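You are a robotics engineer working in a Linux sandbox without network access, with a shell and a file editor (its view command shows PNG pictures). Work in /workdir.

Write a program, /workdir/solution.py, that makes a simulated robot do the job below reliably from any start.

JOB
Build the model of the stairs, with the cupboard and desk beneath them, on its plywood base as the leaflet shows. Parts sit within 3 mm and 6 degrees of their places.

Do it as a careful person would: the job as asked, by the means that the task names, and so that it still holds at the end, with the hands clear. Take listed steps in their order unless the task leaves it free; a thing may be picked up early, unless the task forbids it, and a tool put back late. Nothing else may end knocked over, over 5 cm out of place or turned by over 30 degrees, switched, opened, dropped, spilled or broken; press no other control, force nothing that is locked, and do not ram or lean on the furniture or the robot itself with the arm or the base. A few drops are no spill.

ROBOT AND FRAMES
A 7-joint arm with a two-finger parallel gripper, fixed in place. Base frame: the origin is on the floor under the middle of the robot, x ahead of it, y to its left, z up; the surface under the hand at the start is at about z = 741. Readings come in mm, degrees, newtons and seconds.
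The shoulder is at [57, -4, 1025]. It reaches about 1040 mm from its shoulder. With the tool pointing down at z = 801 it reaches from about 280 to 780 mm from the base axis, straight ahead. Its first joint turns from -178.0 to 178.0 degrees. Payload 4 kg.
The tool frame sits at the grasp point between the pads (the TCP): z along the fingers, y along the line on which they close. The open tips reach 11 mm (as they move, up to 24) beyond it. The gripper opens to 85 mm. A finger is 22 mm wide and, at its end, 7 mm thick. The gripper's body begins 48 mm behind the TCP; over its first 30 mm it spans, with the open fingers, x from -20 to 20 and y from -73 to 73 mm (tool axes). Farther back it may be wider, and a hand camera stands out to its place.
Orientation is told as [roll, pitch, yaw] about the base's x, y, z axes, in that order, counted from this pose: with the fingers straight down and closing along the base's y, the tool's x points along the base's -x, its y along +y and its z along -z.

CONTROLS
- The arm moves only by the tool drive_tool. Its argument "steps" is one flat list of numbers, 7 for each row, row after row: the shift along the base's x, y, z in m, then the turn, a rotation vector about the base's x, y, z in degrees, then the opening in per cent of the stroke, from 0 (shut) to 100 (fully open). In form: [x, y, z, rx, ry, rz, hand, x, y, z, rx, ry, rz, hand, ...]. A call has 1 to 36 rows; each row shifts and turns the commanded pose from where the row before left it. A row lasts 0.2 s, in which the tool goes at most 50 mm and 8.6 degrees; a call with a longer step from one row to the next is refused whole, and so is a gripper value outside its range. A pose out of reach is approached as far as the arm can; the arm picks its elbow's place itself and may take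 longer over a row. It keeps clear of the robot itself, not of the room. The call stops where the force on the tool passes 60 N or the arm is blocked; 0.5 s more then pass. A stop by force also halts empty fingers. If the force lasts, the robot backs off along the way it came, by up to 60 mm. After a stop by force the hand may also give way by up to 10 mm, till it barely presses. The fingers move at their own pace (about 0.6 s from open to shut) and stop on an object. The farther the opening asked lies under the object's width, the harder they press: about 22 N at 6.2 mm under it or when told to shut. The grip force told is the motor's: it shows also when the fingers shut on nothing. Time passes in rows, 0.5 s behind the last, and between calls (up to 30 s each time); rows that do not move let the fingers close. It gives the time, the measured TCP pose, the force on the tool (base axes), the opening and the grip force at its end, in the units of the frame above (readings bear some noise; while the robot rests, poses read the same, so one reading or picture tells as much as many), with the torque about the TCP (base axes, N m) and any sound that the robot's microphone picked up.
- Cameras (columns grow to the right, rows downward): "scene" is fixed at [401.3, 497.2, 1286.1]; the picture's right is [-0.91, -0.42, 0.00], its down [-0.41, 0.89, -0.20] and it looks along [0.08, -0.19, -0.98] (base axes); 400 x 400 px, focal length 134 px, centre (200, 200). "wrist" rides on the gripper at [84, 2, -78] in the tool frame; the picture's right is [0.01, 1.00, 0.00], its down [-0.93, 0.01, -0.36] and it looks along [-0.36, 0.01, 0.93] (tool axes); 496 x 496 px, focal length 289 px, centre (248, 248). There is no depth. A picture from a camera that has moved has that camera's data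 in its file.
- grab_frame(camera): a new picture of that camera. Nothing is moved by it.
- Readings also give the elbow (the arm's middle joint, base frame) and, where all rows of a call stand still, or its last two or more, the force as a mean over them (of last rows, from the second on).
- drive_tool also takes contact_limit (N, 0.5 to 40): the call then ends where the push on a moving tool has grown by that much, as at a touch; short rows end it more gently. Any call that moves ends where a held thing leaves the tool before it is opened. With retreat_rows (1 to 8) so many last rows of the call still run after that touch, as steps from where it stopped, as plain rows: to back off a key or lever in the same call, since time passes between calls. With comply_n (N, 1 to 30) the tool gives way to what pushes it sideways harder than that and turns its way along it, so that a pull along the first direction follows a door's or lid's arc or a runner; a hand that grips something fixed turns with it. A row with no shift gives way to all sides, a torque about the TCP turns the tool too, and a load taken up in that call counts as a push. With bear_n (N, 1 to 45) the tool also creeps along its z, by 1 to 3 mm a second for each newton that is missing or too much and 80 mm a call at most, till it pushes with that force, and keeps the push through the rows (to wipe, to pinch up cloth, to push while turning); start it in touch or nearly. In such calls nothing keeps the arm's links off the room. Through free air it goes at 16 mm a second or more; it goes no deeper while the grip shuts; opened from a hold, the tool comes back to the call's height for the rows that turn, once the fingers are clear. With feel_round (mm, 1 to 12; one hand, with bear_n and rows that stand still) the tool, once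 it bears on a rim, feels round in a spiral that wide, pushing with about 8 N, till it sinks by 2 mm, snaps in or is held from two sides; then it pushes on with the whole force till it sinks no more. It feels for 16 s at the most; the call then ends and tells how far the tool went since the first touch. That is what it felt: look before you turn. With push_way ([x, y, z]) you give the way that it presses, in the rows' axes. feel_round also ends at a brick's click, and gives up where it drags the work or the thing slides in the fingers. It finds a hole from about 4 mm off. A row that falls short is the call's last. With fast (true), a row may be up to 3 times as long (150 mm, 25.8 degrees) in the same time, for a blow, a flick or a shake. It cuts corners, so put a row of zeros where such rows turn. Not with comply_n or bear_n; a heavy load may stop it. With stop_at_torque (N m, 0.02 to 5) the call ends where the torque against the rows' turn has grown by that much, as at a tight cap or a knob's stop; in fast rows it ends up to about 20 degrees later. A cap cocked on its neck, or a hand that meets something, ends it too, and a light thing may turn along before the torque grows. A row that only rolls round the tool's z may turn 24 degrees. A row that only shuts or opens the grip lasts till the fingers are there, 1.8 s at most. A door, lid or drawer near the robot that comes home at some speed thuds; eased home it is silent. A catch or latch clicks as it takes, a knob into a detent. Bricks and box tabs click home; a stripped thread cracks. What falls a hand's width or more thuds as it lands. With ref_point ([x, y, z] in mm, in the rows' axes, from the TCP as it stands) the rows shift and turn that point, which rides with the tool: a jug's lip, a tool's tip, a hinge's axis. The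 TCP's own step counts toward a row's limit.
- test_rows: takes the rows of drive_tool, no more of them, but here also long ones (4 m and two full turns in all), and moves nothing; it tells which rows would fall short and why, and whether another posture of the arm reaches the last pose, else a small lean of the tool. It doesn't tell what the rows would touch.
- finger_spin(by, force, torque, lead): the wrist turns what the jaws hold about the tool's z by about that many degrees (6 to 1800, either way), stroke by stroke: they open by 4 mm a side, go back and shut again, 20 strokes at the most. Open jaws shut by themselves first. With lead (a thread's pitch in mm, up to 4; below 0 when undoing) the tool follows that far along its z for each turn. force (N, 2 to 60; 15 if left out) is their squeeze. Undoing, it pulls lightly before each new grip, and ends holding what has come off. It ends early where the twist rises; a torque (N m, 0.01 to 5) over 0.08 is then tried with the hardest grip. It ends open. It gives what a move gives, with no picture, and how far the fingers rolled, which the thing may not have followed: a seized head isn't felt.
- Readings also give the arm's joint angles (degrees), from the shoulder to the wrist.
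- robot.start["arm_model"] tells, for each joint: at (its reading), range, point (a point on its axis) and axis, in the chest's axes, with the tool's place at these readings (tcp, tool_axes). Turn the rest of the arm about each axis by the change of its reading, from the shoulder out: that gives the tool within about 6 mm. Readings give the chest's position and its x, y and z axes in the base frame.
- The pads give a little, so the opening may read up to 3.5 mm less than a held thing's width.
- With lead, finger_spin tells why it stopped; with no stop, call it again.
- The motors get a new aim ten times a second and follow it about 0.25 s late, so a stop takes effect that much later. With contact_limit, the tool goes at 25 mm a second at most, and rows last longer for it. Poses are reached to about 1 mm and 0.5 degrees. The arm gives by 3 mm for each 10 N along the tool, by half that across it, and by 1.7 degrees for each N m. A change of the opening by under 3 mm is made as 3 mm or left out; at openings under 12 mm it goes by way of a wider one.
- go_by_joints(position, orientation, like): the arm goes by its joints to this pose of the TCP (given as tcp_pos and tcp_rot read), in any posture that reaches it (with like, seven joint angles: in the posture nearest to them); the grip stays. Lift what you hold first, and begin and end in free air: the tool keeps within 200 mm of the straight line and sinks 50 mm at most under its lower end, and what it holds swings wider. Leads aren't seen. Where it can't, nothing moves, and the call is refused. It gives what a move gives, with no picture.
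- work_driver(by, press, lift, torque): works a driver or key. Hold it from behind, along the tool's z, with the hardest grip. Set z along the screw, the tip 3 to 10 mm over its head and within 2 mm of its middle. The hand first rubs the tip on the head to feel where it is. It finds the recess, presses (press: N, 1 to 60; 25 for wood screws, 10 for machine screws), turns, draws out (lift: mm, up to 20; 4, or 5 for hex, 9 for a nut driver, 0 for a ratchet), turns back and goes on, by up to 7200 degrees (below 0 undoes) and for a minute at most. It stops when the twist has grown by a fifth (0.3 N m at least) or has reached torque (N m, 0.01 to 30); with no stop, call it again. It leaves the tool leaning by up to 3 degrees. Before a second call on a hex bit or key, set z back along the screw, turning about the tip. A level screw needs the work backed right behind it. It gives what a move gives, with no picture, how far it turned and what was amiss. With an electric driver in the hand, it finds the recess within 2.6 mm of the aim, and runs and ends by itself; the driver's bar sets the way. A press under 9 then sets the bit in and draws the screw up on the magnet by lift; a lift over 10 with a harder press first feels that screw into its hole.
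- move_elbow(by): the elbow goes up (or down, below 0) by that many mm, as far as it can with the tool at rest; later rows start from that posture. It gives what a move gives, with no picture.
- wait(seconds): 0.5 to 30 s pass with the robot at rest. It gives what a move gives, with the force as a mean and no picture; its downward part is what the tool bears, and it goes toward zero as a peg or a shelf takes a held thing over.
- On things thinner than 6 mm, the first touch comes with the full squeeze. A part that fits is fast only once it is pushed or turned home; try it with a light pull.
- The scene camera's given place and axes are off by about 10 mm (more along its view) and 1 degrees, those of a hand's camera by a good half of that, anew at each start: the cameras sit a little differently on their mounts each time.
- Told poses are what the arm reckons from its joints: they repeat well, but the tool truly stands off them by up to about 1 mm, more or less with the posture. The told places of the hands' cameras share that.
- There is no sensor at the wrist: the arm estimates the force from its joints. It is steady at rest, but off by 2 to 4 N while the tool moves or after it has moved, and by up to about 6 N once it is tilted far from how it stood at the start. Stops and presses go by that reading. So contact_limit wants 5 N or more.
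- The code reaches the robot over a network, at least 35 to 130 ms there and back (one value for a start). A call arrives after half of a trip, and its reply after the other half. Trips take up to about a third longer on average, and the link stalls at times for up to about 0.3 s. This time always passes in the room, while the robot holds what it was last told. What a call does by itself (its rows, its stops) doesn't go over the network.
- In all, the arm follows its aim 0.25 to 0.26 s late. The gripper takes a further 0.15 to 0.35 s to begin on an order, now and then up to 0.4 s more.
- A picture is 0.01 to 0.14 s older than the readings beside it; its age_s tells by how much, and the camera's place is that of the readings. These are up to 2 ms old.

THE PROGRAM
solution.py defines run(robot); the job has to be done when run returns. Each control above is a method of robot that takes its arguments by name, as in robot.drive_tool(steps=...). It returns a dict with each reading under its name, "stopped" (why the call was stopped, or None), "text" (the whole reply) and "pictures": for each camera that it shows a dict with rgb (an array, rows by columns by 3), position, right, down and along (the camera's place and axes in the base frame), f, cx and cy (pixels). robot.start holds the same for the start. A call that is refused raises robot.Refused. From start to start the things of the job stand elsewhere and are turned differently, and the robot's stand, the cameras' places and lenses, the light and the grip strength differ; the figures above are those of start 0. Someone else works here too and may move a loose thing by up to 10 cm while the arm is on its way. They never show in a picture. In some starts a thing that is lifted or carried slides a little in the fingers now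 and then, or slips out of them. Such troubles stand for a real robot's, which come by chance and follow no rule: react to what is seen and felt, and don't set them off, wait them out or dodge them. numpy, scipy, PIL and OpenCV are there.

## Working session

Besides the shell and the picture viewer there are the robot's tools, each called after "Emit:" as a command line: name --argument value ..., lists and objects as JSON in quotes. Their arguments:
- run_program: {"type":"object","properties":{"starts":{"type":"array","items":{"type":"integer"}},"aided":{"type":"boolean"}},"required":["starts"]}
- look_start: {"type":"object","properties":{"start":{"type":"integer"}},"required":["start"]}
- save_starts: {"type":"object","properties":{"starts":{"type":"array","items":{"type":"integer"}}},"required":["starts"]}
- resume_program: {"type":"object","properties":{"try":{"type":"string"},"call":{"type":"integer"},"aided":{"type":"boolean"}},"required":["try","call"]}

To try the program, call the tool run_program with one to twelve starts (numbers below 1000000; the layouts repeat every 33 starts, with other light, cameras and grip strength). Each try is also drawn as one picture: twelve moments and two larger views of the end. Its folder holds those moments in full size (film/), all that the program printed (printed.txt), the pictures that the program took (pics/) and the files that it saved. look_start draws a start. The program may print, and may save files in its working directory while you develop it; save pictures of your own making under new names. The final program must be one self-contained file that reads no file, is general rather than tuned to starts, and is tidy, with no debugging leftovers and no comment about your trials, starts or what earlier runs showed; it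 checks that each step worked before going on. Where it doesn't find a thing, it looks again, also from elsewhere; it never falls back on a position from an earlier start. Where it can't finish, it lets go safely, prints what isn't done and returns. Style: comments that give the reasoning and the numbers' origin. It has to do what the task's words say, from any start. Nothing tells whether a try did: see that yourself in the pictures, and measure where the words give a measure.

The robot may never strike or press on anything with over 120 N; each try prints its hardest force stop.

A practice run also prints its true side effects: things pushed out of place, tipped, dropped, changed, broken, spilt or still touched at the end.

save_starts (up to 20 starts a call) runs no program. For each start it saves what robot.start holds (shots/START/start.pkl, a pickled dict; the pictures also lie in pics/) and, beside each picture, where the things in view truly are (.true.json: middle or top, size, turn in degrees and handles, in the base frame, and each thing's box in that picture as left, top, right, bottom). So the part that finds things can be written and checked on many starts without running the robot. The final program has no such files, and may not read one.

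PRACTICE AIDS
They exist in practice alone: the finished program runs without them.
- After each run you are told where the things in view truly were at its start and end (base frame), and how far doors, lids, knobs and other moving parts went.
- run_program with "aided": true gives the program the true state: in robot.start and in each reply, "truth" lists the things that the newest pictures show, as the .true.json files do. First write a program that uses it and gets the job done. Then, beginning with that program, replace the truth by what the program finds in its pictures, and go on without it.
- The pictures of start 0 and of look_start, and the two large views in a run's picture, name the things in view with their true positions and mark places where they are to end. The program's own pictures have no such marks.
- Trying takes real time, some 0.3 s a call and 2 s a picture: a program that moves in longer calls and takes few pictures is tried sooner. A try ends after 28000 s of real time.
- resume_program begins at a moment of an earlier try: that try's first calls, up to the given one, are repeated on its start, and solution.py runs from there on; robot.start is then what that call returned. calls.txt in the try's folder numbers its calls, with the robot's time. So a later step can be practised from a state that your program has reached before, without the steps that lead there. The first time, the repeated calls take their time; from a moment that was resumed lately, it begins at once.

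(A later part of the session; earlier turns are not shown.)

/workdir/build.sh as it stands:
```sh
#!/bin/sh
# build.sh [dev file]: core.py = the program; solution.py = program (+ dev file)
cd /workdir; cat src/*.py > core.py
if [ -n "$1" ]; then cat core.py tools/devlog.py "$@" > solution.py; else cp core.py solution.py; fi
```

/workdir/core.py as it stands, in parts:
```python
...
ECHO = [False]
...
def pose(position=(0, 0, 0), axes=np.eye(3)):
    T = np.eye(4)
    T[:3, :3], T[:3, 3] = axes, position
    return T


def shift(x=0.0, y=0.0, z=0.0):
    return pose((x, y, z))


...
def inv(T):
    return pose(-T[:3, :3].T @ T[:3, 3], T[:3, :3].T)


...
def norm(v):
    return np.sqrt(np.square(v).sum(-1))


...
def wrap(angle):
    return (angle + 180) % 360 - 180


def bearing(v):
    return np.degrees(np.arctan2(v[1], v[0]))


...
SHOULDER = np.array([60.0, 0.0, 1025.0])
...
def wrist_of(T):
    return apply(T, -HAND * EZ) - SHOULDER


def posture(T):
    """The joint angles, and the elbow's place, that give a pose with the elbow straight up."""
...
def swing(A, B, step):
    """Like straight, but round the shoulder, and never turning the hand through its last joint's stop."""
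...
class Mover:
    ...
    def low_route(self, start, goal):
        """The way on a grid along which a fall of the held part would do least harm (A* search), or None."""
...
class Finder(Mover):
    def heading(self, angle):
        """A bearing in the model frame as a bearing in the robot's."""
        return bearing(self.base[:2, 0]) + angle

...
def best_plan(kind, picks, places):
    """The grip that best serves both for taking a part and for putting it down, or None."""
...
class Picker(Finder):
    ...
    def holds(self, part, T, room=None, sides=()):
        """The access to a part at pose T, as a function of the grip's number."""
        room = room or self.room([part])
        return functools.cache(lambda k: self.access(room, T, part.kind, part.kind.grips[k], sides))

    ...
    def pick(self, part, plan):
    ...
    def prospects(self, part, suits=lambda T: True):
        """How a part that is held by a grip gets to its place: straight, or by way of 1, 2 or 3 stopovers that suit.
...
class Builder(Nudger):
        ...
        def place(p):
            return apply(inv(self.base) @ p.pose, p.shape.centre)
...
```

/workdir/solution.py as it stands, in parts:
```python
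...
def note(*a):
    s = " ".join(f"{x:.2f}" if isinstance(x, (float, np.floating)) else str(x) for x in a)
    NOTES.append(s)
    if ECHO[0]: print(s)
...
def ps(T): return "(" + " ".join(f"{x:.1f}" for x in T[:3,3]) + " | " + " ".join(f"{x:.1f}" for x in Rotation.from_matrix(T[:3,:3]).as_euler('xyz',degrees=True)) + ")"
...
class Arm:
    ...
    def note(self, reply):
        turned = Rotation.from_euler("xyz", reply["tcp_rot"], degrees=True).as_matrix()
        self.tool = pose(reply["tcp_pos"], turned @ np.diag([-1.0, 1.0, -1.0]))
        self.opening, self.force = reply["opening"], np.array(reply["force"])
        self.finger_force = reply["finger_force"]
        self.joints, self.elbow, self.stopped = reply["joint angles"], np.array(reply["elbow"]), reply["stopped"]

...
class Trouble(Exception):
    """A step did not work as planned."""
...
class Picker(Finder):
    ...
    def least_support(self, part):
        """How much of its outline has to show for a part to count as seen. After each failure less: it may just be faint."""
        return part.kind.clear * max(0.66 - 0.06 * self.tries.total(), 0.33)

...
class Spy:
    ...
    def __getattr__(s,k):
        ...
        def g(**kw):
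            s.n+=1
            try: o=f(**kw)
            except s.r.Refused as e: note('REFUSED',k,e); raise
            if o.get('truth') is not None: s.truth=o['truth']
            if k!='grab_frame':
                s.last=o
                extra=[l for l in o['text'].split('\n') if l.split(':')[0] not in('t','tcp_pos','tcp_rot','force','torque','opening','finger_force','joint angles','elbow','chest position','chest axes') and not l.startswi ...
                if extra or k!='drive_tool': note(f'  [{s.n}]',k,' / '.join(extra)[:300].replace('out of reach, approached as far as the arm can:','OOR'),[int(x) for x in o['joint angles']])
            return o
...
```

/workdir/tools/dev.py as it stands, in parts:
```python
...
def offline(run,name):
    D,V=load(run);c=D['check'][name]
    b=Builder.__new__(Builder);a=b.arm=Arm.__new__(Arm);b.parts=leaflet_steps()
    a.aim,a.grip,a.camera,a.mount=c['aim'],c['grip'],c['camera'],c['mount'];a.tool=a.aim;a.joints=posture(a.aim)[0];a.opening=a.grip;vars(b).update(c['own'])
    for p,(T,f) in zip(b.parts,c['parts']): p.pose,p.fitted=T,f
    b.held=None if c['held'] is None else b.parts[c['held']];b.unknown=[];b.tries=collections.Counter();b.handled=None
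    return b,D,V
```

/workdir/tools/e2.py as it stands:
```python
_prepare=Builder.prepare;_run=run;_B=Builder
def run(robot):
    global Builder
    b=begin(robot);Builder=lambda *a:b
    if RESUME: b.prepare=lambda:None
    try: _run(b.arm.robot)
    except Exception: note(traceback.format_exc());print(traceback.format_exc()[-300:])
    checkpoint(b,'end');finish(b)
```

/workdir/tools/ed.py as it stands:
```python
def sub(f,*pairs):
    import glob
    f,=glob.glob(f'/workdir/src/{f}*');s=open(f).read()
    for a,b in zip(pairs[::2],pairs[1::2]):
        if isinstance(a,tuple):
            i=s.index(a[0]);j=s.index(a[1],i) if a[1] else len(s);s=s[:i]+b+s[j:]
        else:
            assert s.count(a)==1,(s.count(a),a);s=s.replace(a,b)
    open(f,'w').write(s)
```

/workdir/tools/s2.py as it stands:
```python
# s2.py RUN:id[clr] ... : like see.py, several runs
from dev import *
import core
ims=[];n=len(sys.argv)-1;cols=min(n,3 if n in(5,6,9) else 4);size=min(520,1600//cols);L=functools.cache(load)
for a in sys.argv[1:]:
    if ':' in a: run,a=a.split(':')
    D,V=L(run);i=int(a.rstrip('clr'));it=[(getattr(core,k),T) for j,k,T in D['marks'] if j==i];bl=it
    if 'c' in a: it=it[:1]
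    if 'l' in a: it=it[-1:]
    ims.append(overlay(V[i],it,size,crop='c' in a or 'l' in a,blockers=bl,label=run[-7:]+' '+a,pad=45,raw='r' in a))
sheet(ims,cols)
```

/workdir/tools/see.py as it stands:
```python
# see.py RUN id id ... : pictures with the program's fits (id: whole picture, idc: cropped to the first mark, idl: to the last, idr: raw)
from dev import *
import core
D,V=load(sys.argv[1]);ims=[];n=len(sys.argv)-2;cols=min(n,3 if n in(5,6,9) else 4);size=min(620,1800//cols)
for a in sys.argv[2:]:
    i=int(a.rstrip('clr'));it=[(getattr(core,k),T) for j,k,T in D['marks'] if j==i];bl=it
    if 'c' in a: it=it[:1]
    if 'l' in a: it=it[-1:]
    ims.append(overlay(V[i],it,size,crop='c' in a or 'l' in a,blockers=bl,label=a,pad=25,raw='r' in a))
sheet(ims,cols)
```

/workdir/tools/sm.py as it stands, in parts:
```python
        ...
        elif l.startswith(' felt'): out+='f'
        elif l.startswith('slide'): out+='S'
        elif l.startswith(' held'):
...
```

View /workdir/v/a.png

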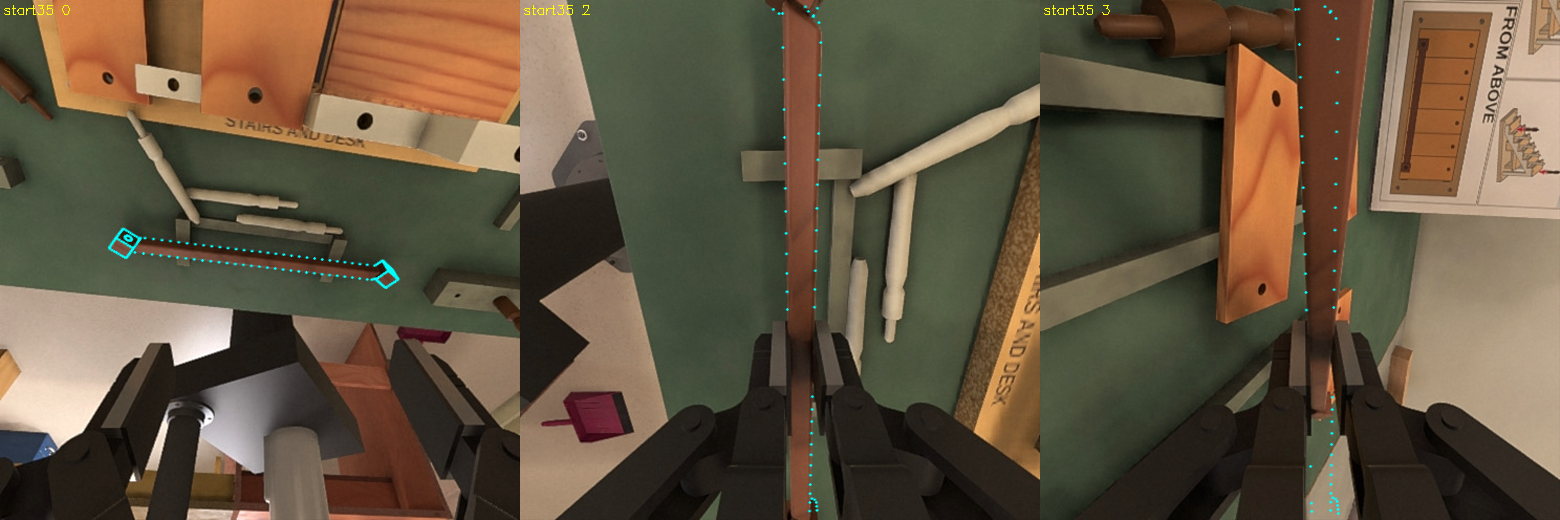

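```bash
cd /workdir; sed -i "s/except s.r.Refused as e: note('REFUSED',k,e); raise/except s.r.Refused as e: note('REFUSED',k,e); s.n-=1; raise/" tools/devlog.py; cd tools; cat > t29.py <<'E'
from dev import *
ECHO[0]=False
for r in sys.argv[1:]:
    b,D,V=offline(r,'18');p=b.parts[18]
    plan=best_plan(p.kind,b.holds(p,p.pose),b.prospects(p)[1])
    T0=p.pose@plan.pick.twin@plan.grip.pose;T1=plan.place.stop.release@plan.place.twin@plan.grip.pose
    b.held,b.in_hand=p,inv(plan.grip.pose);b.arm.opening=10
    c=b.low_route(shift(z=24)@T0,shift(z=30)@T1);P=[T for A,B in zip(c,c[1:]) for T in swing(A,B,30)]+[T1]
    J=np.array([posture(T)[0] for T in P])
    print(r,'heading %.0f'%b.heading(0),'end',J[-1].round(),'min j6 %.0f'%J[:,5].min(),'max step',abs(np.diff(J,axis=0)).max(0).round(),'wrist',wrist_of(T1).round(), 'tcp r %.0f'%norm((T1[:3,3]-SHOULDER)[:2]),'dir vs radial %.0f'%wrap(bearing(T1[:2,2])-bearing(T1[:3,3]-SHOULDER)))
    if len(sys.argv)==2: print(J[::2].round())
E
python3 t29.py 024_start35; python3 t29.py 024_start{16,17,33,34,36,37,38,40,41,42}
```

```text
024_start35 heading -36 end [  23.   57.    0.  124. -150.   58.  -89.] min j6 13 max step [ 1.  5.  0.  1. 13.  3. 14.] wrist [317. 138. -86.] tcp r 584 dir vs radial 17
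[[  70.   35.    0.  109.   -1.   35.   70.]
 [  68.   34.    0.  112.   -2.   33.   63.]
 [  66.   32.    0.  114.   -3.   30.   56.]
 [  64.   31.    0.  117.   -5.   28.   50.]
 [  61.   30.    0.  119.   -7.   25.   44.]
 [  59.   28.    0.  122.  -10.   23.   39.]
 [  57.   27.    0.  124.  -13.   20.   35.]
 [  55.   26.    0.  126.  -17.   18.   31.]
 [  53.   25.    0.  128.  -22.   16.   28.]
 [  51.   25.    0.  128.  -28.   15.   25.]
 [  49.   25.    0.  129.  -35.   14.   24.]
 [  47.   25.    0.  129.  -42.   14.   23.]
 [  45.   25.    0.  130.  -51.   13.   23.]
 [  43.   25.    0.  130.  -60.   13.   23.]
 [  42.   25.    0.  131.  -69.   13.   24.]
 [  40.   25.    0.  131.  -77.   14.   24.]
 [  38.   25.    0.  132.  -85.   15.   24.]
 [  36.   26.    0.  132.  -92.   16.   22.]
 [  34.   26.    0.  132.  -98.   17.   20.]
 [  32.   26.    0.  133. -103.   19.   17.]
 [  31.   23.    0.  132.  -93.   19.    1.]
 [  29.   23.    0.  133.  -97.   20.   -2.]
 [  27.   23.    0.  133. -101.   22.   -7.]
 [  25.   24.    0.  134. -104.   24.  -12.]
 [  23.   24.    0.  134. -106.   26.  -17.]
 [  20.   24.    0.  135. -109.   28.  -23.]
 [  18.   25.    0.  135. -110.   30.  -29.]
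 [  16.   25.    0.  135. -112.   32.  -36.]
 [  14.   26.    0.  136. -113.   34.  -42.]
 [  14.   27.    0.  135. -117.   36.  -49.]
 [  15.   29.    0.  135. -121.   37.  -56.]
 [  15.   30.    0.  134. -124.   39.  -63.]
 [  16.   32.    0.  133. -127.   40.  -70.]
 [  18.   36.    0.  132. -134.   44.  -73.]
 [  19.   41.    0.  131. -139.   47.  -77.]
 [  21.   46.    0.  129. -144.   50.  -82.]
 [  23.   50.    0.  127. -147.   53.  -88.]
 [  23.   57.    0.  124. -150.   58.  -89.]]
024_start16 heading -53 end [   2.   57.    0.  130. -147.   63.  -85.] min j6 15 max step [2. 5. 0. 1. 4. 3. 4.] wrist [312.   9. -84.] tcp r 545 dir vs radial 20
024_start17 heading -44 end [   7.   58.    0.  108. -133.   47.   78.] min j6 17 max step [ 4.  4.  0.  3. 24.  6. 27.] wrist [431.  53. -82.] tcp r 657 dir vs radial 25
024_start33 heading -77 end [ -21.   60.    0.  133. -147.   69.   89.] min j6 20 max step [ 8.  6.  0.  3. 11.  5. 12.] wrist [ 272. -105.  -95.] tcp r 527 dir vs radial 19
024_start34 heading -94 end [ -68.   61.    0.  106. -107.   52.   74.] min j6 19 max step [ 5.  4.  0.  3. 14.  4. 18.] wrist [ 167. -408.  -99.] tcp r 604 dir vs radial 41
024_start36 heading -50 end [   3.   58.    0.  130. -145.   63.  -85.] min j6 13 max step [2. 5. 0. 1. 4. 3. 5.] wrist [314.  16. -88.] tcp r 545 dir vs radial 20
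024_start37 heading -88 end [ -45.   59.    0.  128. -136.   62.  -85.] min j6 14 max step [2. 5. 0. 3. 4. 3. 7.] wrist [ 227. -231.  -93.] tcp r 536 dir vs radial 26
024_start38 heading -37 end [   3.   57.    0.  119. -128.   55.  -94.] min j6 17 max step [2. 5. 0. 1. 4. 2. 5.] wrist [376.  18. -87.] tcp r 578 dir vs radial 30
024_start40 heading -44 end [   3.   58.    0.  131. -124.   60.   89.] min j6 21 max step [ 6.  5.  0.  3. 14.  4. 21.] wrist [306.  18. -88.] tcp r 485 dir vs radial 33
024_start41 heading -77 end [ -27.   58.    0.  117. -138.   53.  -94.] min j6 16 max step [2. 5. 0. 1. 4. 3. 4.] wrist [ 342. -171.  -90.] tcp r 605 dir vs radial 24
024_start42 heading -46 end [   1.   56.    0.  118. -134.   53.  -95.] min j6 19 max step [2. 5. 0. 1. 3. 2. 4.] wrist [383.   9. -80.] tcp r 600 dir vs radial 26
```

```bash
cd /workdir/tools; python3 - <<'E'
from ed import sub
sub('50','norm(self.force) > 10 ','norm(self.force) > 12 ')
sub('80','note(" down", ps(inv(tool) @ arm.tool), arm.force, bool(arm.stopped))','note(" down", ps(inv(tool) @ arm.tool), arm.force, bool(arm.stopped), "J", np.round(arm.joints), arm.elbow)')
sub('90','''        tread.pose = self.base @ inv(model) @ found.pose
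''','''        if found.support < 0.8 * self.least_support(tread):
            raise Trouble("the tread does not lie where the post has to go")
        tread.pose = self.base @ inv(model) @ found.pose
''')
E
sed -i "s/        elif l.startswith('slide'): out+='S'/        elif l.startswith('slide'): out+='S'\n        elif l.startswith(' NOT ARR'): out+='N'\n        elif l.startswith('STRAIGHTEN'): out+='T'/" sm.py; cd ..; ./build.sh tools/e2.py; python3 -c "import ast;ast.parse(open('solution.py').read())"
```

```text
(no output)
```

Emit:
run_program --starts '[35,36,39,43,44,45,46,47,48,49,50,51]' --aided true

```text
start 35: the program ran to its end; ended at 1028 s after 443 calls; force stops 0; side effects: none; picture: runs/028_start35/film.png
truly, at the start (base frame, mm): model cupboard middle [169.0, 835.0, 773.0], turned -179.0 degrees; model desk leg middle [50.0, 506.0, 772.0], turned -44.0 degrees; model desk well middle [-55.0, 774.0, 752.0], turned 22.0 degrees; model desk lid middle [-78.0, 602.0, 758.0], turned -38.0 degrees; wall string middle [115.0, 655.0, 830.0], turned -126.0 degrees; open string middle [72.0, 665.0, 824.0], turned -122.0 degrees; stair tread middle [423.0, 330.0, 758.0], turned 35.0 degrees; newel post middle [494.0, 184.0, 804.0], turned -36.0 degrees; stair tread middle [557.0, 242.0, 758.0], turned 68.0 degrees; baluster middle [429.0, 231.0, 798.0], turned -36.0 degrees; stair tread middle [501.0, 402.0, 758.0], turned 42.0 degrees; baluster middle [461.0, 207.0, 798.0], turned -36.0 degrees; stair tread middle [590.0, 326.0, 758.0], turned 47.0 degrees; baluster middle [358.0, 282.0, 798.0], turned -36.0 degrees; stair tread middle [527.0, 473.0, 758.0], turned 60.0 degrees; baluster middle [526.0, 160.0, 798.0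], turned -36.0 degrees
truly, at the end (base frame, mm): model cupboard middle [296.0, 549.0, 791.0], turned -35.0 degrees; model desk leg middle [373.0, 494.0, 782.0], turned -36.0 degrees; model desk lid middle [343.0, 512.0, 812.0], turned -36.0 degrees; wall string middle [325.0, 578.0, 837.0], turned -36.0 degrees; open string middle [278.0, 513.0, 834.0], turned -36.0 degrees; stair tread middle [219.0, 605.0, 786.0], turned -36.0 degrees; stair tread middle [283.0, 558.0, 838.0], turned -36.0 degrees; baluster middle [429.0, 231.0, 798.0], turned -36.0 degrees; stair tread middle [251.0, 582.0, 812.0], turned -36.0 degrees; stair tread middle [388.0, 350.0, 754.0], turned -1.0 degrees; baluster middle [358.0, 282.0, 798.0], turned -36.0 degrees; stair tread middle [348.0, 512.0, 890.0], turned -36.0 degrees; baluster middle [526.0, 160.0, 798.0], turned -36.0 degrees; stair tread middle [316.0, 535.0, 864.0], turned -36.0 degrees; newel post middle [395.0, 255.0, 804.0], turned -36.0 degrees; handrail middle [203.0, 410.0, 763.0], turned -69.0 degrees
Trouble: the desk leg slipped out of the fingers.
Trouble: the desk well is not where it was.
Trouble: the tread slipped out of the fingers.
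Trouble: the tread lies where the hand cannot take it.
Trouble: the tread lies where the hand cannot take it.
Trouble: the tread lies where the hand cannot take it.
Stopped: the tread could not be fitted.
Not done; still to be fitted: tread, baluster, baluster, baluster, baluster, newel post, newel post, handrail.

start 36: the program ran to its end; ended at 1135 s after 527 calls; force stops 0; side effects: none; picture: runs/028_start36/film.png
truly, at the start (base frame, mm): model cupboard middle [437.0, 553.0, 770.0], turned -31.0 degrees; model desk leg middle [178.0, 468.0, 769.0], turned -25.0 degrees; model desk well middle [122.0, 734.0, 749.0], turned 67.0 degrees; model desk lid middle [362.0, 793.0, 745.0], turned -112.0 degrees; wall string middle [210.0, 623.0, 827.0], turned 40.0 degrees; open string middle [269.0, 584.0, 823.0], turned 34.0 degrees; stair tread middle [487.0, 211.0, 755.0], turned 51.0 degrees; newel post middle [473.0, 62.0, 801.0], turned -50.0 degrees; stair tread middle [562.0, 82.0, 755.0], turned 45.0 degrees; baluster middle [447.0, 93.0, 795.0], turned -50.0 degrees; stair tread middle [552.0, 249.0, 755.0], turned 35.0 degrees; baluster middle [420.0, 125.0, 795.0], turned -50.0 degrees; stair tread middle [631.0, 134.0, 755.0], turned 38.0 degrees; baluster middle [391.0, 160.0, 795.0], turned -50.0 degrees; stair tread middle [605.0, 295.0, 755.0], turned 33.0 degrees; baluster middle [525.0, 1.0, 795.0], turned -50.0 degrees
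truly, at the end (base frame, mm): model cupboard middle [396.0, 433.0, 788.0], turned -50.0 degrees; model desk leg middle [456.0, 361.0, 779.0], turned -50.0 degrees; model desk well middle [434.0, 388.0, 807.0], turned 130.0 degrees; model desk lid middle [432.0, 386.0, 809.0], turned -50.0 degrees; wall string middle [430.0, 455.0, 834.0], turned -50.0 degrees; open string middle [368.0, 403.0, 831.0], turned -50.0 degrees; stair tread middle [462.0, 355.0, 913.0], turned -50.0 degrees; newel post middle [432.0, 329.0, 953.0], turned -21.0 degrees; stair tread middle [384.0, 446.0, 835.0], turned -50.0 degrees; baluster middle [405.0, 359.0, 921.0], turned 10.0 degrees; stair tread middle [333.0, 507.0, 783.0], turned -50.0 degrees; baluster middle [354.0, 420.0, 869.0], turned -35.0 degrees; stair tread middle [410.0, 416.0, 861.0], turned -50.0 degrees; baluster middle [328.0, 451.0, 843.0], turned -35.0 degrees; stair tread middle [359.0, 476.0, 809.0], turned -50.0 degrees; baluster middle [380.0, 390.0, 895.0], turned 10.0 degrees
Trouble: the handrail is not where it was.
All 19 parts are seen in their places.

start 39: the program ran to its end; ended at 1101 s after 531 calls; force stops 0; side effects: none; picture: runs/028_start39/film.png
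truly, at the start (base frame, mm): model cupboard middle [145.0, 490.0, 759.0], turned -92.0 degrees; model desk leg middle [204.0, 435.0, 758.0], turned -37.0 degrees; model desk well middle [143.0, 689.0, 738.0], turned 127.0 degrees; model desk lid middle [83.0, 584.0, 744.0], turned 118.0 degrees; wall string middle [259.0, 622.0, 815.0], turned 48.0 degrees; open string middle [300.0, 586.0, 813.0], turned 48.0 degrees; stair tread middle [582.0, 223.0, 744.0], turned 53.0 degrees; newel post middle [628.0, 78.0, 789.0], turned -42.0 degrees; stair tread middle [692.0, 108.0, 742.0], turned 47.0 degrees; baluster middle [537.0, 159.0, 783.0], turned -42.0 degrees; stair tread middle [659.0, 295.0, 744.0], turned 45.0 degrees; stair tread middle [724.0, 168.0, 744.0], turned 42.0 degrees; baluster middle [503.0, 190.0, 783.0], turned -42.0 degrees; stair tread middle [708.0, 422.0, 734.0], turned 62.0 degrees; baluster middle [658.0, 51.0, 783.0], turned -42.0 degrees; stair tread middle [771.0, 229.0, 744.0], turned 47.0 degrees
truly, at the end (base frame, mm): model cupboard middle [469.0, 461.0, 777.0], turned -41.0 degrees; model desk leg middle [540.0, 399.0, 768.0], turned -42.0 degrees; model desk well middle [514.0, 422.0, 796.0], turned 138.0 degrees; model desk lid middle [512.0, 420.0, 798.0], turned -42.0 degrees; wall string middle [500.0, 487.0, 822.0], turned -42.0 degrees; open string middle [447.0, 427.0, 820.0], turned -42.0 degrees; stair tread middle [398.0, 525.0, 772.0], turned -42.0 degrees; newel post middle [520.0, 362.0, 941.0], turned 3.0 degrees; stair tread middle [547.0, 392.0, 902.0], turned -42.0 degrees; baluster middle [490.0, 389.0, 909.0], turned 18.0 degrees; stair tread middle [457.0, 472.0, 824.0], turned -42.0 degrees; baluster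 middle [460.0, 415.0, 883.0], turned 18.0 degrees; stair tread middle [427.0, 498.0, 798.0], turned -43.0 degrees; baluster middle [400.0, 469.0, 831.0], turned -11.0 degrees; stair tread middle [516.0, 418.0, 876.0], turned 138.0 degrees; baluster middle [430.0, 442.0, 857.0], turned 18.0 degrees
Trouble: the tread slipped out of the fingers.
All 19 parts are seen in their places.

start 43: the program ran to its end; ended at 970 s after 493 calls; force stops 0; side effects: none; picture: runs/028_start43/film.png
truly, at the start (base frame, mm): model cupboard middle [360.0, 706.0, 776.0], turned -130.0 degrees; model desk leg middle [305.0, 408.0, 775.0], turned -107.0 degrees; model desk well middle [255.0, 673.0, 755.0], turned -102.0 degrees; model desk lid middle [162.0, 538.0, 760.0], turned -165.0 degrees; wall string middle [387.0, 530.0, 833.0], turned -148.0 degrees; open string middle [358.0, 577.0, 830.0], turned -148.0 degrees; stair tread middle [561.0, 110.0, 761.0], turned 15.0 degrees; newel post middle [539.0, -15.0, 807.0], turned -58.0 degrees; stair tread middle [650.0, 11.0, 761.0], turned 15.0 degrees; baluster middle [518.0, 19.0, 801.0], turned -58.0 degrees; stair tread middle [627.0, 162.0, 761.0], turned 38.0 degrees; baluster middle [471.0, 94.0, 801.0], turned -58.0 degrees; stair tread middle [706.0, 61.0, 761.0], turned 31.0 degrees; baluster middle [560.0, -49.0, 801.0], turned -58.0 degrees; stair tread middle [773.0, 241.0, 751.0], turned 41.0 degrees; baluster middle [495.0, 55.0, 801.0], turned -58.0 degrees
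truly, at the end (base frame, mm): model cupboard middle [515.0, 364.0, 794.0], turned -57.0 degrees; model desk leg middle [565.0, 284.0, 785.0], turned -58.0 degrees; model desk well middle [546.0, 314.0, 813.0], turned -58.0 degrees; model desk lid middle [544.0, 312.0, 815.0], turned -58.0 degrees; wall string middle [552.0, 380.0, 840.0], turned -58.0 degrees; open string middle [484.0, 337.0, 837.0], turned -58.0 degrees; stair tread middle [464.0, 445.0, 789.0], turned -58.0 degrees; newel post middle [429.0, 424.0, 829.0], turned 62.0 degrees; stair tread middle [485.0, 411.0, 815.0], turned -58.0 degrees; baluster middle [514.0, 288.0, 927.0], turned 2.0 degrees; stair tread middle [527.0, 343.0, 867.0], turned -58.0 degrees; baluster middle [451.0, 390.0, 849.0], turned -43.0 degrees; stair tread middle [506.0, 378.0, 841.0], turned -58.0 degrees; baluster middle [493.0, 322.0, 901.0], turned 2.0 degrees; stair tread middle [570.0, 276.0, 919.0], turned 122.0 degrees; baluster middle [472.0, 356.0, 875.0], turned -28.0 degrees
All 19 parts are seen in their places.

start 44: the program ran to its end; ended at 1396 s after 599 calls; force stops 0; side effects: none; picture: runs/028_start44/film.png
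truly, at the start (base frame, mm): model cupboard middle [278.0, 621.0, 764.0], turned 31.0 degrees; model desk leg middle [263.0, 386.0, 763.0], turned -66.0 degrees; model desk well middle [196.0, 583.0, 743.0], turned -46.0 degrees; model desk lid middle [137.0, 523.0, 749.0], turned -57.0 degrees; wall string middle [316.0, 543.0, 821.0], turned 33.0 degrees; open string middle [350.0, 487.0, 818.0], turned 27.0 degrees; stair tread middle [513.0, 66.0, 749.0], turned 39.0 degrees; newel post middle [505.0, -46.0, 795.0], turned -57.0 degrees; stair tread middle [605.0, -49.0, 749.0], turned 39.0 degrees; baluster middle [484.0, -13.0, 789.0], turned -57.0 degrees; stair tread middle [593.0, 108.0, 749.0], turned 22.0 degrees; baluster middle [436.0, 61.0, 789.0], turned -57.0 degrees; stair tread middle [681.0, 9.0, 749.0], turned 38.0 degrees; baluster middle [527.0, -80.0, 789.0], turned -57.0 degrees; stair tread middle [646.0, 175.0, 749.0], turned 29.0 degrees; baluster middle [461.0, 23.0, 789.0], turned -57.0 degrees
truly, at the end (base frame, mm): model cupboard middle [476.0, 332.0, 782.0], turned -57.0 degrees; model desk leg middle [527.0, 253.0, 773.0], turned -57.0 degrees; model desk lid middle [505.0, 281.0, 803.0], turned -57.0 degrees; wall string middle [512.0, 349.0, 828.0], turned -57.0 degrees; open string middle [445.0, 305.0, 825.0], turned -57.0 degrees; stair tread middle [532.0, 245.0, 907.0], turned -57.0 degrees; newel post middle [498.0, 223.0, 947.0], turned -12.0 degrees; stair tread middle [423.0, 412.0, 777.0], turned -57.0 degrees; baluster middle [476.0, 257.0, 915.0], turned 3.0 degrees; stair tread middle [445.0, 379.0, 803.0], turned -57.0 degrees; baluster middle [433.0, 324.0, 863.0], turned -27.0 degrees; stair tread middle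 [488.0, 312.0, 855.0], turned -57.0 degrees; baluster middle [455.0, 290.0, 889.0], turned 2.0 degrees; stair tread middle [467.0, 345.0, 829.0], turned -57.0 degrees; baluster middle [411.0, 358.0, 837.0], turned -28.0 degrees; stair tread middle [510.0, 279.0, 881.0], turned -57.0 degrees
Trouble: the open string slipped out of the fingers.
All 19 parts are seen in their places.

start 45: the program ran to its end; ended at 1245 s after 576 calls; force stops 0; side effects: none; picture: runs/028_start45/film.png
truly, at the start (base frame, mm): model cupboard middle [650.0, 432.0, 761.0], turned 62.0 degrees; model desk leg middle [338.0, 264.0, 760.0], turned -80.0 degrees; model desk well middle [423.0, 444.0, 740.0], turned 121.0 degrees; model desk lid middle [520.0, 565.0, 736.0], turned -176.0 degrees; wall string middle [509.0, 368.0, 818.0], turned -2.0 degrees; open string middle [508.0, 313.0, 815.0], turned -2.0 degrees; stair tread middle [401.0, -104.0, 744.0], turned -4.0 degrees; newel post middle [332.0, -185.0, 791.0], turned -92.0 degrees; stair tread middle [395.0, -297.0, 744.0], turned -3.0 degrees; baluster middle [335.0, -97.0, 785.0], turned -92.0 degrees; stair tread middle [495.0, -132.0, 746.0], turned -7.0 degrees; baluster middle [331.0, -225.0, 785.0], turned -92.0 degrees; stair tread middle [493.0, -256.0, 746.0], turned -9.0 degrees; baluster middle [330.0, -265.0, 785.0], turned -92.0 degrees; stair tread middle [585.0, -146.0, 746.0], turned -6.0 degrees; baluster middle [329.0, -305.0, 785.0], turned -92.0 degrees
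truly, at the end (base frame, mm): model cupboard middle [521.0, 103.0, 779.0], turned -92.0 degrees; model desk leg middle [519.0, 9.0, 770.0], turned -92.0 degrees; model desk well middle [520.0, 44.0, 798.0], turned 88.0 degrees; model desk lid middle [517.0, 44.0, 800.0], turned -92.0 degrees; wall string middle [561.0, 96.0, 825.0], turned -92.0 degrees; open string middle [481.0, 98.0, 822.0], turned -92.0 degrees; stair tread middle [519.0, 39.0, 878.0], turned -91.0 degrees; newel post middle [484.0, 200.0, 813.0], turned 14.0 degrees; stair tread middle [518.0, -1.0, 904.0], turned -91.0 degrees; baluster middle [479.0, 40.0, 911.0], turned -47.0 degrees; stair tread middle [522.0, 119.0, 826.0], turned -91.0 degrees; baluster middle [481.0, 80.0, 885.0], turned -32.0 degrees; stair tread middle [521.0, 79.0, 852.0], turned -91.0 degrees; baluster middle [482.0, 120.0, 859.0], turned -47.0 degrees; stair tread middle [523.0, 159.0, 800.0], turned -91.0 degrees; baluster middle [483.0, 160.0, 833.0], turned -47.0 degrees
All 19 parts are seen in their places.

start 46: the program ran to its end; ended at 2268 s after 929 calls; force stops 0; side effects: none; picture: runs/028_start46/film.png
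truly, at the start (base frame, mm): model cupboard middle [300.0, 464.0, 772.0], turned -108.0 degrees; model desk leg middle [321.0, 250.0, 771.0], turned -68.0 degrees; model desk well middle [510.0, 424.0, 751.0], turned 38.0 degrees; model desk lid middle [481.0, 537.0, 747.0], turned 0.0 degrees; wall string middle [484.0, 341.0, 829.0], turned 5.0 degrees; open string middle [489.0, 286.0, 826.0], turned 5.0 degrees; stair tread middle [462.0, -162.0, 757.0], turned 8.0 degrees; newel post middle [367.0, -142.0, 803.0], turned -85.0 degrees; stair tread middle [488.0, -331.0, 757.0], turned 11.0 degrees; stair tread middle [550.0, -166.0, 757.0], turned 0.0 degrees; stair tread middle [550.0, -306.0, 757.0], turned 4.0 degrees; stair tread middle [690.0, -121.0, 747.0], turned 3.0 degrees; stair tread middle [706.0, -256.0, 747.0], turned -8.0 degrees; newel post middle [386.0, -349.0, 803.0], turned -85.0 degrees; handrail middle [368.0, 53.0, 762.0], turned -122.0 degrees; stair model leaflet middle [782.0, 202.0, 877.0], turned -77.0 degrees
truly, at the end (base frame, mm): model cupboard middle [528.0, 80.0, 790.0], turned -85.0 degrees; model desk leg middle [536.0, -14.0, 781.0], turned -85.0 degrees; model desk lid middle [530.0, 20.0, 811.0], turned -85.0 degrees; wall string middle [569.0, 77.0, 836.0], turned -85.0 degrees; open string middle [489.0, 70.0, 833.0], turned -85.0 degrees; stair tread middle [526.0, 95.0, 837.0], turned -85.0 degrees; newel post middle [480.0, 171.0, 825.0], turned 42.0 degrees; stair tread middle [537.0, -24.0, 915.0], turned -85.0 degrees; baluster middle [494.0, 12.0, 923.0], turned 132.0 degrees; stair tread middle [530.0, 55.0, 863.0], turned -85.0 degrees; baluster middle [483.0, 131.0, 845.0], turned -40.0 degrees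; stair tread middle [534.0, 15.0, 889.0], turned -85.0 degrees; baluster middle [487.0, 92.0, 871.0], turned -61.0 degrees; stair tread middle [519.0, 175.0, 785.0], turned -85.0 degrees; baluster middle [491.0, 52.0, 897.0], turned -26.0 degrees; stair tread middle [523.0, 135.0, 811.0], turned -85.0 degrees
Trouble: the baluster slipped out of the fingers.
Trouble: the baluster lies a little otherwise than it seemed to.
Trouble: the baluster slipped out of the fingers.
Trouble: the baluster does not go in.
Trouble: the baluster does not go in.
Trouble: the baluster slipped out of the fingers.
Trouble: the baluster does not go in.
Trouble: the handrail slipped out of the fingers.
Trouble: the handrail does not go in.
All 19 parts are seen in their places.

start 47: the program ran to its end; ended at 1007 s after 500 calls; force stops 0; side effects: none; picture: runs/028_start47/film.png
truly, at the start (base frame, mm): model cupboard middle [191.0, 812.0, 760.0], turned 100.0 degrees; model desk leg middle [210.0, 459.0, 759.0], turned -81.0 degrees; model desk well middle [86.0, 755.0, 739.0], turned 14.0 degrees; model desk lid middle [12.0, 569.0, 744.0], turned 100.0 degrees; wall string middle [211.0, 573.0, 817.0], turned -133.0 degrees; open string middle [156.0, 603.0, 811.0], turned -126.0 degrees; stair tread middle [485.0, 212.0, 745.0], turned 35.0 degrees; newel post middle [527.0, 58.0, 790.0], turned -43.0 degrees; stair tread middle [600.0, 94.0, 745.0], turned 48.0 degrees; baluster middle [469.0, 112.0, 784.0], turned -43.0 degrees; stair tread middle [526.0, 268.0, 745.0], turned 47.0 degrees; baluster middle [438.0, 141.0, 784.0], turned -43.0 degrees; stair tread middle [630.0, 163.0, 745.0], turned 40.0 degrees; baluster middle [404.0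, 172.0, 784.0], turned -43.0 degrees; stair tread middle [606.0, 334.0, 745.0], turned 41.0 degrees; baluster middle [498.0, 85.0, 784.0], turned -43.0 degrees
truly, at the end (base frame, mm): model cupboard middle [377.0, 445.0, 778.0], turned -43.0 degrees; model desk leg middle [446.0, 380.0, 769.0], turned -43.0 degrees; model desk lid middle [418.0, 403.0, 799.0], turned -43.0 degrees; wall string middle [409.0, 470.0, 824.0], turned -43.0 degrees; open string middle [354.0, 411.0, 821.0], turned -43.0 degrees; stair tread middle [307.0, 510.0, 773.0], turned -43.0 degrees; newel post middle [426.0, 344.0, 942.0], turned 2.0 degrees; stair tread middle [424.0, 401.0, 877.0], turned -43.0 degrees; baluster middle [309.0, 454.0, 832.0], turned -13.0 degrees; stair tread middle [366.0, 456.0, 825.0], turned -43.0 degrees; baluster middle [338.0, 427.0, 858.0], turned -13.0 degrees; stair tread middle [395.0, 429.0, 851.0], turned -43.0 degrees; baluster middle [368.0, 399.0, 884.0], turned -28.0 degrees; stair tread middle [337.0, 483.0, 799.0], turned -43.0 degrees; baluster middle [397.0, 371.0, 910.0], turned 17.0 degrees; stair tread middle [453.0, 374.0, 903.0], turned -43.0 degrees
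All 19 parts are seen in their places.

start 48: the program ran to its end; ended at 1515 s after 625 calls; force stops 0; side effects: none; picture: runs/028_start48/film.png
truly, at the start (base frame, mm): model cupboard middle [142.0, 652.0, 761.0], turned -148.0 degrees; model desk leg middle [191.0, 429.0, 760.0], turned -38.0 degrees; model desk well middle [292.0, 784.0, 740.0], turned 115.0 degrees; model desk lid middle [157.0, 840.0, 736.0], turned 5.0 degrees; wall string middle [250.0, 560.0, 818.0], turned -129.0 degrees; open string middle [207.0, 595.0, 815.0], turned -129.0 degrees; stair tread middle [543.0, 233.0, 746.0], turned 52.0 degrees; newel post middle [567.0, 91.0, 791.0], turned -39.0 degrees; stair tread middle [654.0, 113.0, 746.0], turned 67.0 degrees; baluster middle [536.0, 117.0, 785.0], turned -39.0 degrees; stair tread middle [606.0, 297.0, 746.0], turned 50.0 degrees; baluster middle [468.0, 173.0, 785.0], turned -39.0 degrees; stair tread middle [701.0, 171.0, 746.0], turned 53.0 degrees; baluster middle [504.0, 143.0, 785.0], turned -39.0 degrees; stair tread middle [601.0, 443.0, 736.0], turned 44.0 degrees; baluster middle [629.0, 40.0, 785.0], turned -39.0 degrees
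truly, at the end (base frame, mm): model cupboard middle [424.0, 442.0, 779.0], turned -39.0 degrees; model desk leg middle [497.0, 382.0, 770.0], turned -39.0 degrees; model desk well middle [470.0, 405.0, 798.0], turned 140.0 degrees; model desk lid middle [468.0, 403.0, 800.0], turned -39.0 degrees; wall string middle [454.0, 470.0, 825.0], turned -39.0 degrees; open string middle [403.0, 408.0, 822.0], turned -39.0 degrees; stair tread middle [412.0, 452.0, 826.0], turned -40.0 degrees; newel post middle [479.0, 346.0, 943.0], turned 14.0 degrees; stair tread middle [349.0, 504.0, 774.0], turned -40.0 degrees; baluster middle [448.0, 371.0, 911.0], turned 20.0 degrees; stair tread middle [442.0, 427.0, 852.0], turned -39.0 degrees; baluster middle [355.0, 447.0, 833.0], turned -9.0 degrees; stair tread middle [380.0, 478.0, 800.0], turned -40.0 degrees; baluster middle [386.0, 422.0, 859.0], turned -6.0 degrees; stair tread middle [504.0, 376.0, 904.0], turned -39.0 degrees; baluster middle [417.0, 396.0, 885.0], turned 20.0 degrees
Trouble: the handrail slipped out of the fingers.
Trouble: the handrail does not go in.
All 19 parts are seen in their places.

start 49: the program ran to its end; ended at 1065 s after 501 calls; force stops 0; side effects: none; picture: runs/028_start49/film.png
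truly, at the start (base frame, mm): model cupboard middle [377.0, 794.0, 775.0], turned -130.0 degrees; model desk leg middle [124.0, 420.0, 774.0], turned -57.0 degrees; model desk well middle [186.0, 697.0, 754.0], turned 91.0 degrees; model desk lid middle [73.0, 487.0, 750.0], turned 56.0 degrees; wall string middle [247.0, 561.0, 832.0], turned -143.0 degrees; open string middle [209.0, 616.0, 829.0], turned -149.0 degrees; stair tread middle [478.0, 176.0, 760.0], turned 29.0 degrees; newel post middle [370.0, 134.0, 805.0], turned -53.0 degrees; stair tread middle [531.0, 63.0, 760.0], turned 41.0 degrees; baluster middle [424.0, 64.0, 799.0], turned -53.0 degrees; stair tread middle [535.0, 214.0, 760.0], turned 35.0 degrees; baluster middle [472.0, 0.0, 799.0], turned -53.0 degrees; stair tread middle [613.0, 96.0, 760.0], turned 37.0 degrees; baluster middle [398.0, 98.0, 799.0], turned -53.0 degrees; stair tread middle [593.0, 246.0, 760.0], turned 27.0 degrees; baluster middle [496.0, -31.0, 799.0], turned -53.0 degrees
truly, at the end (base frame, mm): model cupboard middle [389.0, 407.0, 793.0], turned -53.0 degrees; model desk leg middle [446.0, 332.0, 784.0], turned -53.0 degrees; model desk well middle [424.0, 360.0, 812.0], turned 127.0 degrees; model desk lid middle [422.0, 358.0, 814.0], turned -53.0 degrees; wall string middle [424.0, 427.0, 839.0], turned -53.0 degrees; open string middle [361.0, 378.0, 836.0], turned -53.0 degrees; stair tread middle [355.0, 452.0, 814.0], turned -53.0 degrees; newel post middle [298.0, 460.0, 827.0], turned 52.0 degrees; stair tread middle [379.0, 420.0, 840.0], turned -53.0 degrees; baluster middle [396.0, 332.0, 925.0], turned 7.0 degrees; stair tread middle [330.0, 484.0, 788.0], turned -53.0 degrees; baluster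 middle [347.0, 396.0, 873.0], turned 7.0 degrees; stair tread middle [427.0, 357.0, 892.0], turned -53.0 degrees; baluster middle [371.0, 364.0, 899.0], turned -8.0 degrees; stair tread middle [452.0, 325.0, 918.0], turned -53.0 degrees; baluster middle [323.0, 428.0, 847.0], turned -8.0 degrees
All 19 parts are seen in their places.

start 50: the program ran to its end; ended at 69 s after 19 calls; force stops 0; side effects: none; picture: runs/028_start50/film.png
truly, at the start (base frame, mm): model cupboard middle [153.0, 744.0, 777.0], turned -8.0 degrees; model desk leg middle [217.0, 447.0, 776.0], turned -24.0 degrees; model desk well middle [241.0, 811.0, 756.0], turned 151.0 degrees; model desk lid middle [83.0, 672.0, 751.0], turned -54.0 degrees; wall string middle [303.0, 602.0, 834.0], turned -134.0 degrees; open string middle [257.0, 622.0, 828.0], turned -128.0 degrees; stair tread middle [559.0, 223.0, 760.0], turned 42.0 degrees; newel post middle [491.0, 199.0, 807.0], turned -44.0 degrees; stair tread middle [668.0, 136.0, 762.0], turned 51.0 degrees; baluster middle [554.0, 138.0, 801.0], turned -44.0 degrees; stair tread middle [625.0, 299.0, 762.0], turned 55.0 degrees; baluster middle [583.0, 110.0, 801.0], turned -44.0 degrees; stair tread middle [713.0, 185.0, 762.0], turned 51.0 degrees; baluster middle [524.0, 167.0, 801.0], turned -44.0 degrees; stair tread middle [682.0, 370.0, 762.0], turned 63.0 degrees; baluster middle [612.0, 82.0, 801.0], turned -44.0 degrees
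truly, at the end (base frame, mm): model cupboard middle [153.0, 744.0, 777.0], turned -8.0 degrees; model desk leg middle [217.0, 447.0, 776.0], turned -24.0 degrees; model desk well middle [241.0, 811.0, 756.0], turned 151.0 degrees; model desk lid middle [83.0, 672.0, 751.0], turned -54.0 degrees; wall string middle [303.0, 602.0, 834.0], turned -134.0 degrees; open string middle [257.0, 622.0, 828.0], turned -128.0 degrees; stair tread middle [559.0, 223.0, 760.0], turned 42.0 degrees; stair tread middle [668.0, 136.0, 762.0], turned 51.0 degrees; stair tread middle [625.0, 299.0, 762.0], turned 55.0 degrees; stair tread middle [713.0, 185.0, 762.0], turned 51.0 degrees; stair tread middle [682.0, 370.0, 762.0], turned 63.0 degrees; stair tread middle [830.0, 327.0, 752.0], turned 42.0 degrees; handrail middle [384.0, 341.0, 767.0], turned -70.0 degrees
Stopped: the plywood base cannot be found.
Not done; still to be fitted: cupboard, desk leg, desk well, desk lid, wall string, open string, tread, tread, tread, tread, tread, tread, baluster, baluster, baluster, baluster, newel post, newel post, handrail.

start 51: the program ran to its end; ended at 1103 s after 539 calls; force stops 0; side effects: none; picture: runs/028_start51/film.png
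truly, at the start (base frame, mm): model cupboard middle [123.0, 871.0, 775.0], turned 166.0 degrees; model desk leg middle [-12.0, 464.0, 774.0], turned -37.0 degrees; model desk well middle [20.0, 791.0, 754.0], turned -120.0 degrees; model desk lid middle [-51.0, 691.0, 750.0], turned -171.0 degrees; wall string middle [45.0, 654.0, 832.0], turned 48.0 degrees; open string middle [86.0, 617.0, 829.0], turned 48.0 degrees; stair tread middle [379.0, 270.0, 760.0], turned 48.0 degrees; newel post middle [415.0, 110.0, 806.0], turned -42.0 degrees; stair tread middle [466.0, 176.0, 760.0], turned 39.0 degrees; baluster middle [355.0, 163.0, 800.0], turned -42.0 degrees; stair tread middle [408.0, 325.0, 760.0], turned 46.0 degrees; baluster middle [324.0, 191.0, 800.0], turned -42.0 degrees; stair tread middle [516.0, 241.0, 760.0], turned 61.0 degrees; baluster middle [385.0, 137.0, 800.0], turned -42.0 degrees; stair tread middle [485.0, 371.0, 760.0], turned 56.0 degrees; baluster middle [290.0, 222.0, 800.0], turned -42.0 degrees
truly, at the end (base frame, mm): model cupboard middle [256.0, 493.0, 793.0], turned -41.0 degrees; model desk leg middle [326.0, 430.0, 784.0], turned -42.0 degrees; model desk lid middle [298.0, 452.0, 814.0], turned -41.0 degrees; wall string middle [286.0, 519.0, 839.0], turned -42.0 degrees; open string middle [233.0, 459.0, 836.0], turned -42.0 degrees; stair tread middle [243.0, 504.0, 840.0], turned -42.0 degrees; newel post middle [307.0, 394.0, 958.0], turned -9.0 degrees; stair tread middle [183.0, 557.0, 788.0], turned -41.0 degrees; baluster middle [187.0, 501.0, 848.0], turned -27.0 degrees; stair tread middle [273.0, 477.0, 866.0], turned -42.0 degrees; baluster middle [216.0, 474.0, 874.0], turned -27.0 degrees; stair tread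 middle [303.0, 451.0, 892.0], turned -42.0 degrees; baluster middle [247.0, 447.0, 900.0], turned 18.0 degrees; stair tread middle [333.0, 424.0, 918.0], turned -41.0 degrees; baluster middle [277.0, 421.0, 926.0], turned -42.0 degrees; stair tread middle [213.0, 531.0, 814.0], turned -42.0 degrees
Trouble: the handrail lies a little otherwise than it seemed to.
All 19 parts are seen in their places.
```

```bash
cd /workdir; rm -rf runs/*/pics; python3 tools/sm.py 028 | cut -c1-420
```

```text
028_start35 found 19 min 0.61 false 0.54 | !!REFUSED go_by_joints it found no way there; nothing moved 0:R.. 1:N !!REFUSED go_by_joints it found no way there; nothing moved[drop] 1t1:~42.f 2:[not where it was] 2t1:. 5:~73~74. 8:[drop] 8t1:?. 11:[hand cannot take it] 11t1:N?[hand cannot take it] 11t7:?[hand cannot take it] 11t13: end:1508 review sup 0.45 off 2.3 rot 1.6
028_start36 found 19 min 0.56 false 0.46 | 1:~32. 3:~45. 4:.f 6:.f 18:R.[not where it was] 18t2:. 19:???? end:1657 review sup 0.47 off 1.7 rot 1.0
028_start39 found 19 min 0.57 false 0.49 | 4:~48.f 6:.f 10:~84. 11:R.[drop] 11t2: 18:R.. 19:??? end:1641 review sup 0.47 off 6.4 rot 8.6
028_start43 found 19 min 0.67 false 0.46 | 18:R.. 19: end:1493 review sup 0.59 off 1.0 rot 0.8
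028_start44 found 19 min 0.55 false 0.44 | 1:.f 4:.f 5:~53NN[drop] 5t1:. 11:SSS. 18:R.. 19: end:1981 review sup 0.57 off 1.4 rot 0.8
028_start45 found 19 min 0.63 false 0.5 | 1:.f 10:SR.. 11:SR.. 18:R.. 19: end:1867 review sup 0.61 off 1.3 rot 0.7
028_start46 found 19 min 0.61 false 0.45 | 13:[drop] 13t1:. 15:R.[than it seemed to] 15t2:[drop] 15t3:SR..f.f~155.f[does not go in] 15t7:~156.~170.f.f~173.f[does not go in] 15t9:~174.[drop] 15t11:~202.f~203.f.f[does not go in] 15t13:~205.~218. 18:R.[drop] 18t2:~253.f~256.f.f[does not go in] 18t4:.~271~273. 19: end:3073 review sup 0.41 off 2.0 rot 3.2
028_start47 found 19 min 0.61 false 0.49 | 18:RN.. 19: end:1549 review sup 0.49 off 0.9 rot 0.6
028_start48 found 19 min 0.59 false 0.47 | 2:~36. 3:SS. 4:~62.f 18:R[drop] 18t1:S~166.f.f.f[does not go in] 18t4:..f 19: end:2296 review sup 0.33 off 1.1 rot 0.5
028_start49 found 19 min 0.56 false 0.44 | 4:.f 5:~53. 6:.f 18:R.. 19: end:1603 review sup 0.48 off 1.4 rot 1.0
028_start50 found 0 min 0 false 0 | end:154
028_start51 found 19 min 0.63 false 0.47 | !!REFUSED go_by_joints it found no way there; nothing moved 0:R.R.. 1:.f 18:R.[than it seemed to] 18t2:. 19: end:1666 review sup 0.56 off 1.3 rot 1.0
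```

```bash
cd /workdir; cut -c1-160 runs/028_start50/notes.txt | head -12; grep -h "^base" runs/02[148]*/notes.txt | awk '{print $2}' | sort -n | tr '\n' ' '; python3 tools/s2.py 028_start50:0 2 3
```

```text
  [4] go_by_joints  [-8, 11, 0, 83, 0, 84, 0]
base 0.38 (461.9 475.6 778.3 | -0.0 0.0 -43.5)
base 0.13 (448.0 488.5 764.4 | 0.0 -0.0 -44.7)
base 0.33 (461.0 474.5 776.5 | 0.0 0.0 -43.5)
base 0.32 (464.0 476.5 779.4 | -0.0 0.0 -43.6)
base 0.10 (645.8 225.0 736.2 | 0.0 -0.0 -38.2)
base 0.16 (469.5 -396.9 766.7 | -0.0 0.0 136.2)
base 0.06 (231.7 -538.2 735.0 | -0.0 0.0 136.6)
== checkpoint end call 19 t 69.10 real 154
0.00 0.05 0.06 0.06 0.10 0.13 0.16 0.20 0.20 0.22 0.24 0.32 0.33 0.36 0.38 0.62 0.62 0.63 0.72 0.74 0.77 0.84 0.85 0.88 0.89 0.89 0.89 0.90 0.90 0.91 0.91 0.91 0.91 0.91 0.92 0.92 0.92 0.92 0.92 0.92 0.93 0.93 0.93 0.94 0.94 
```

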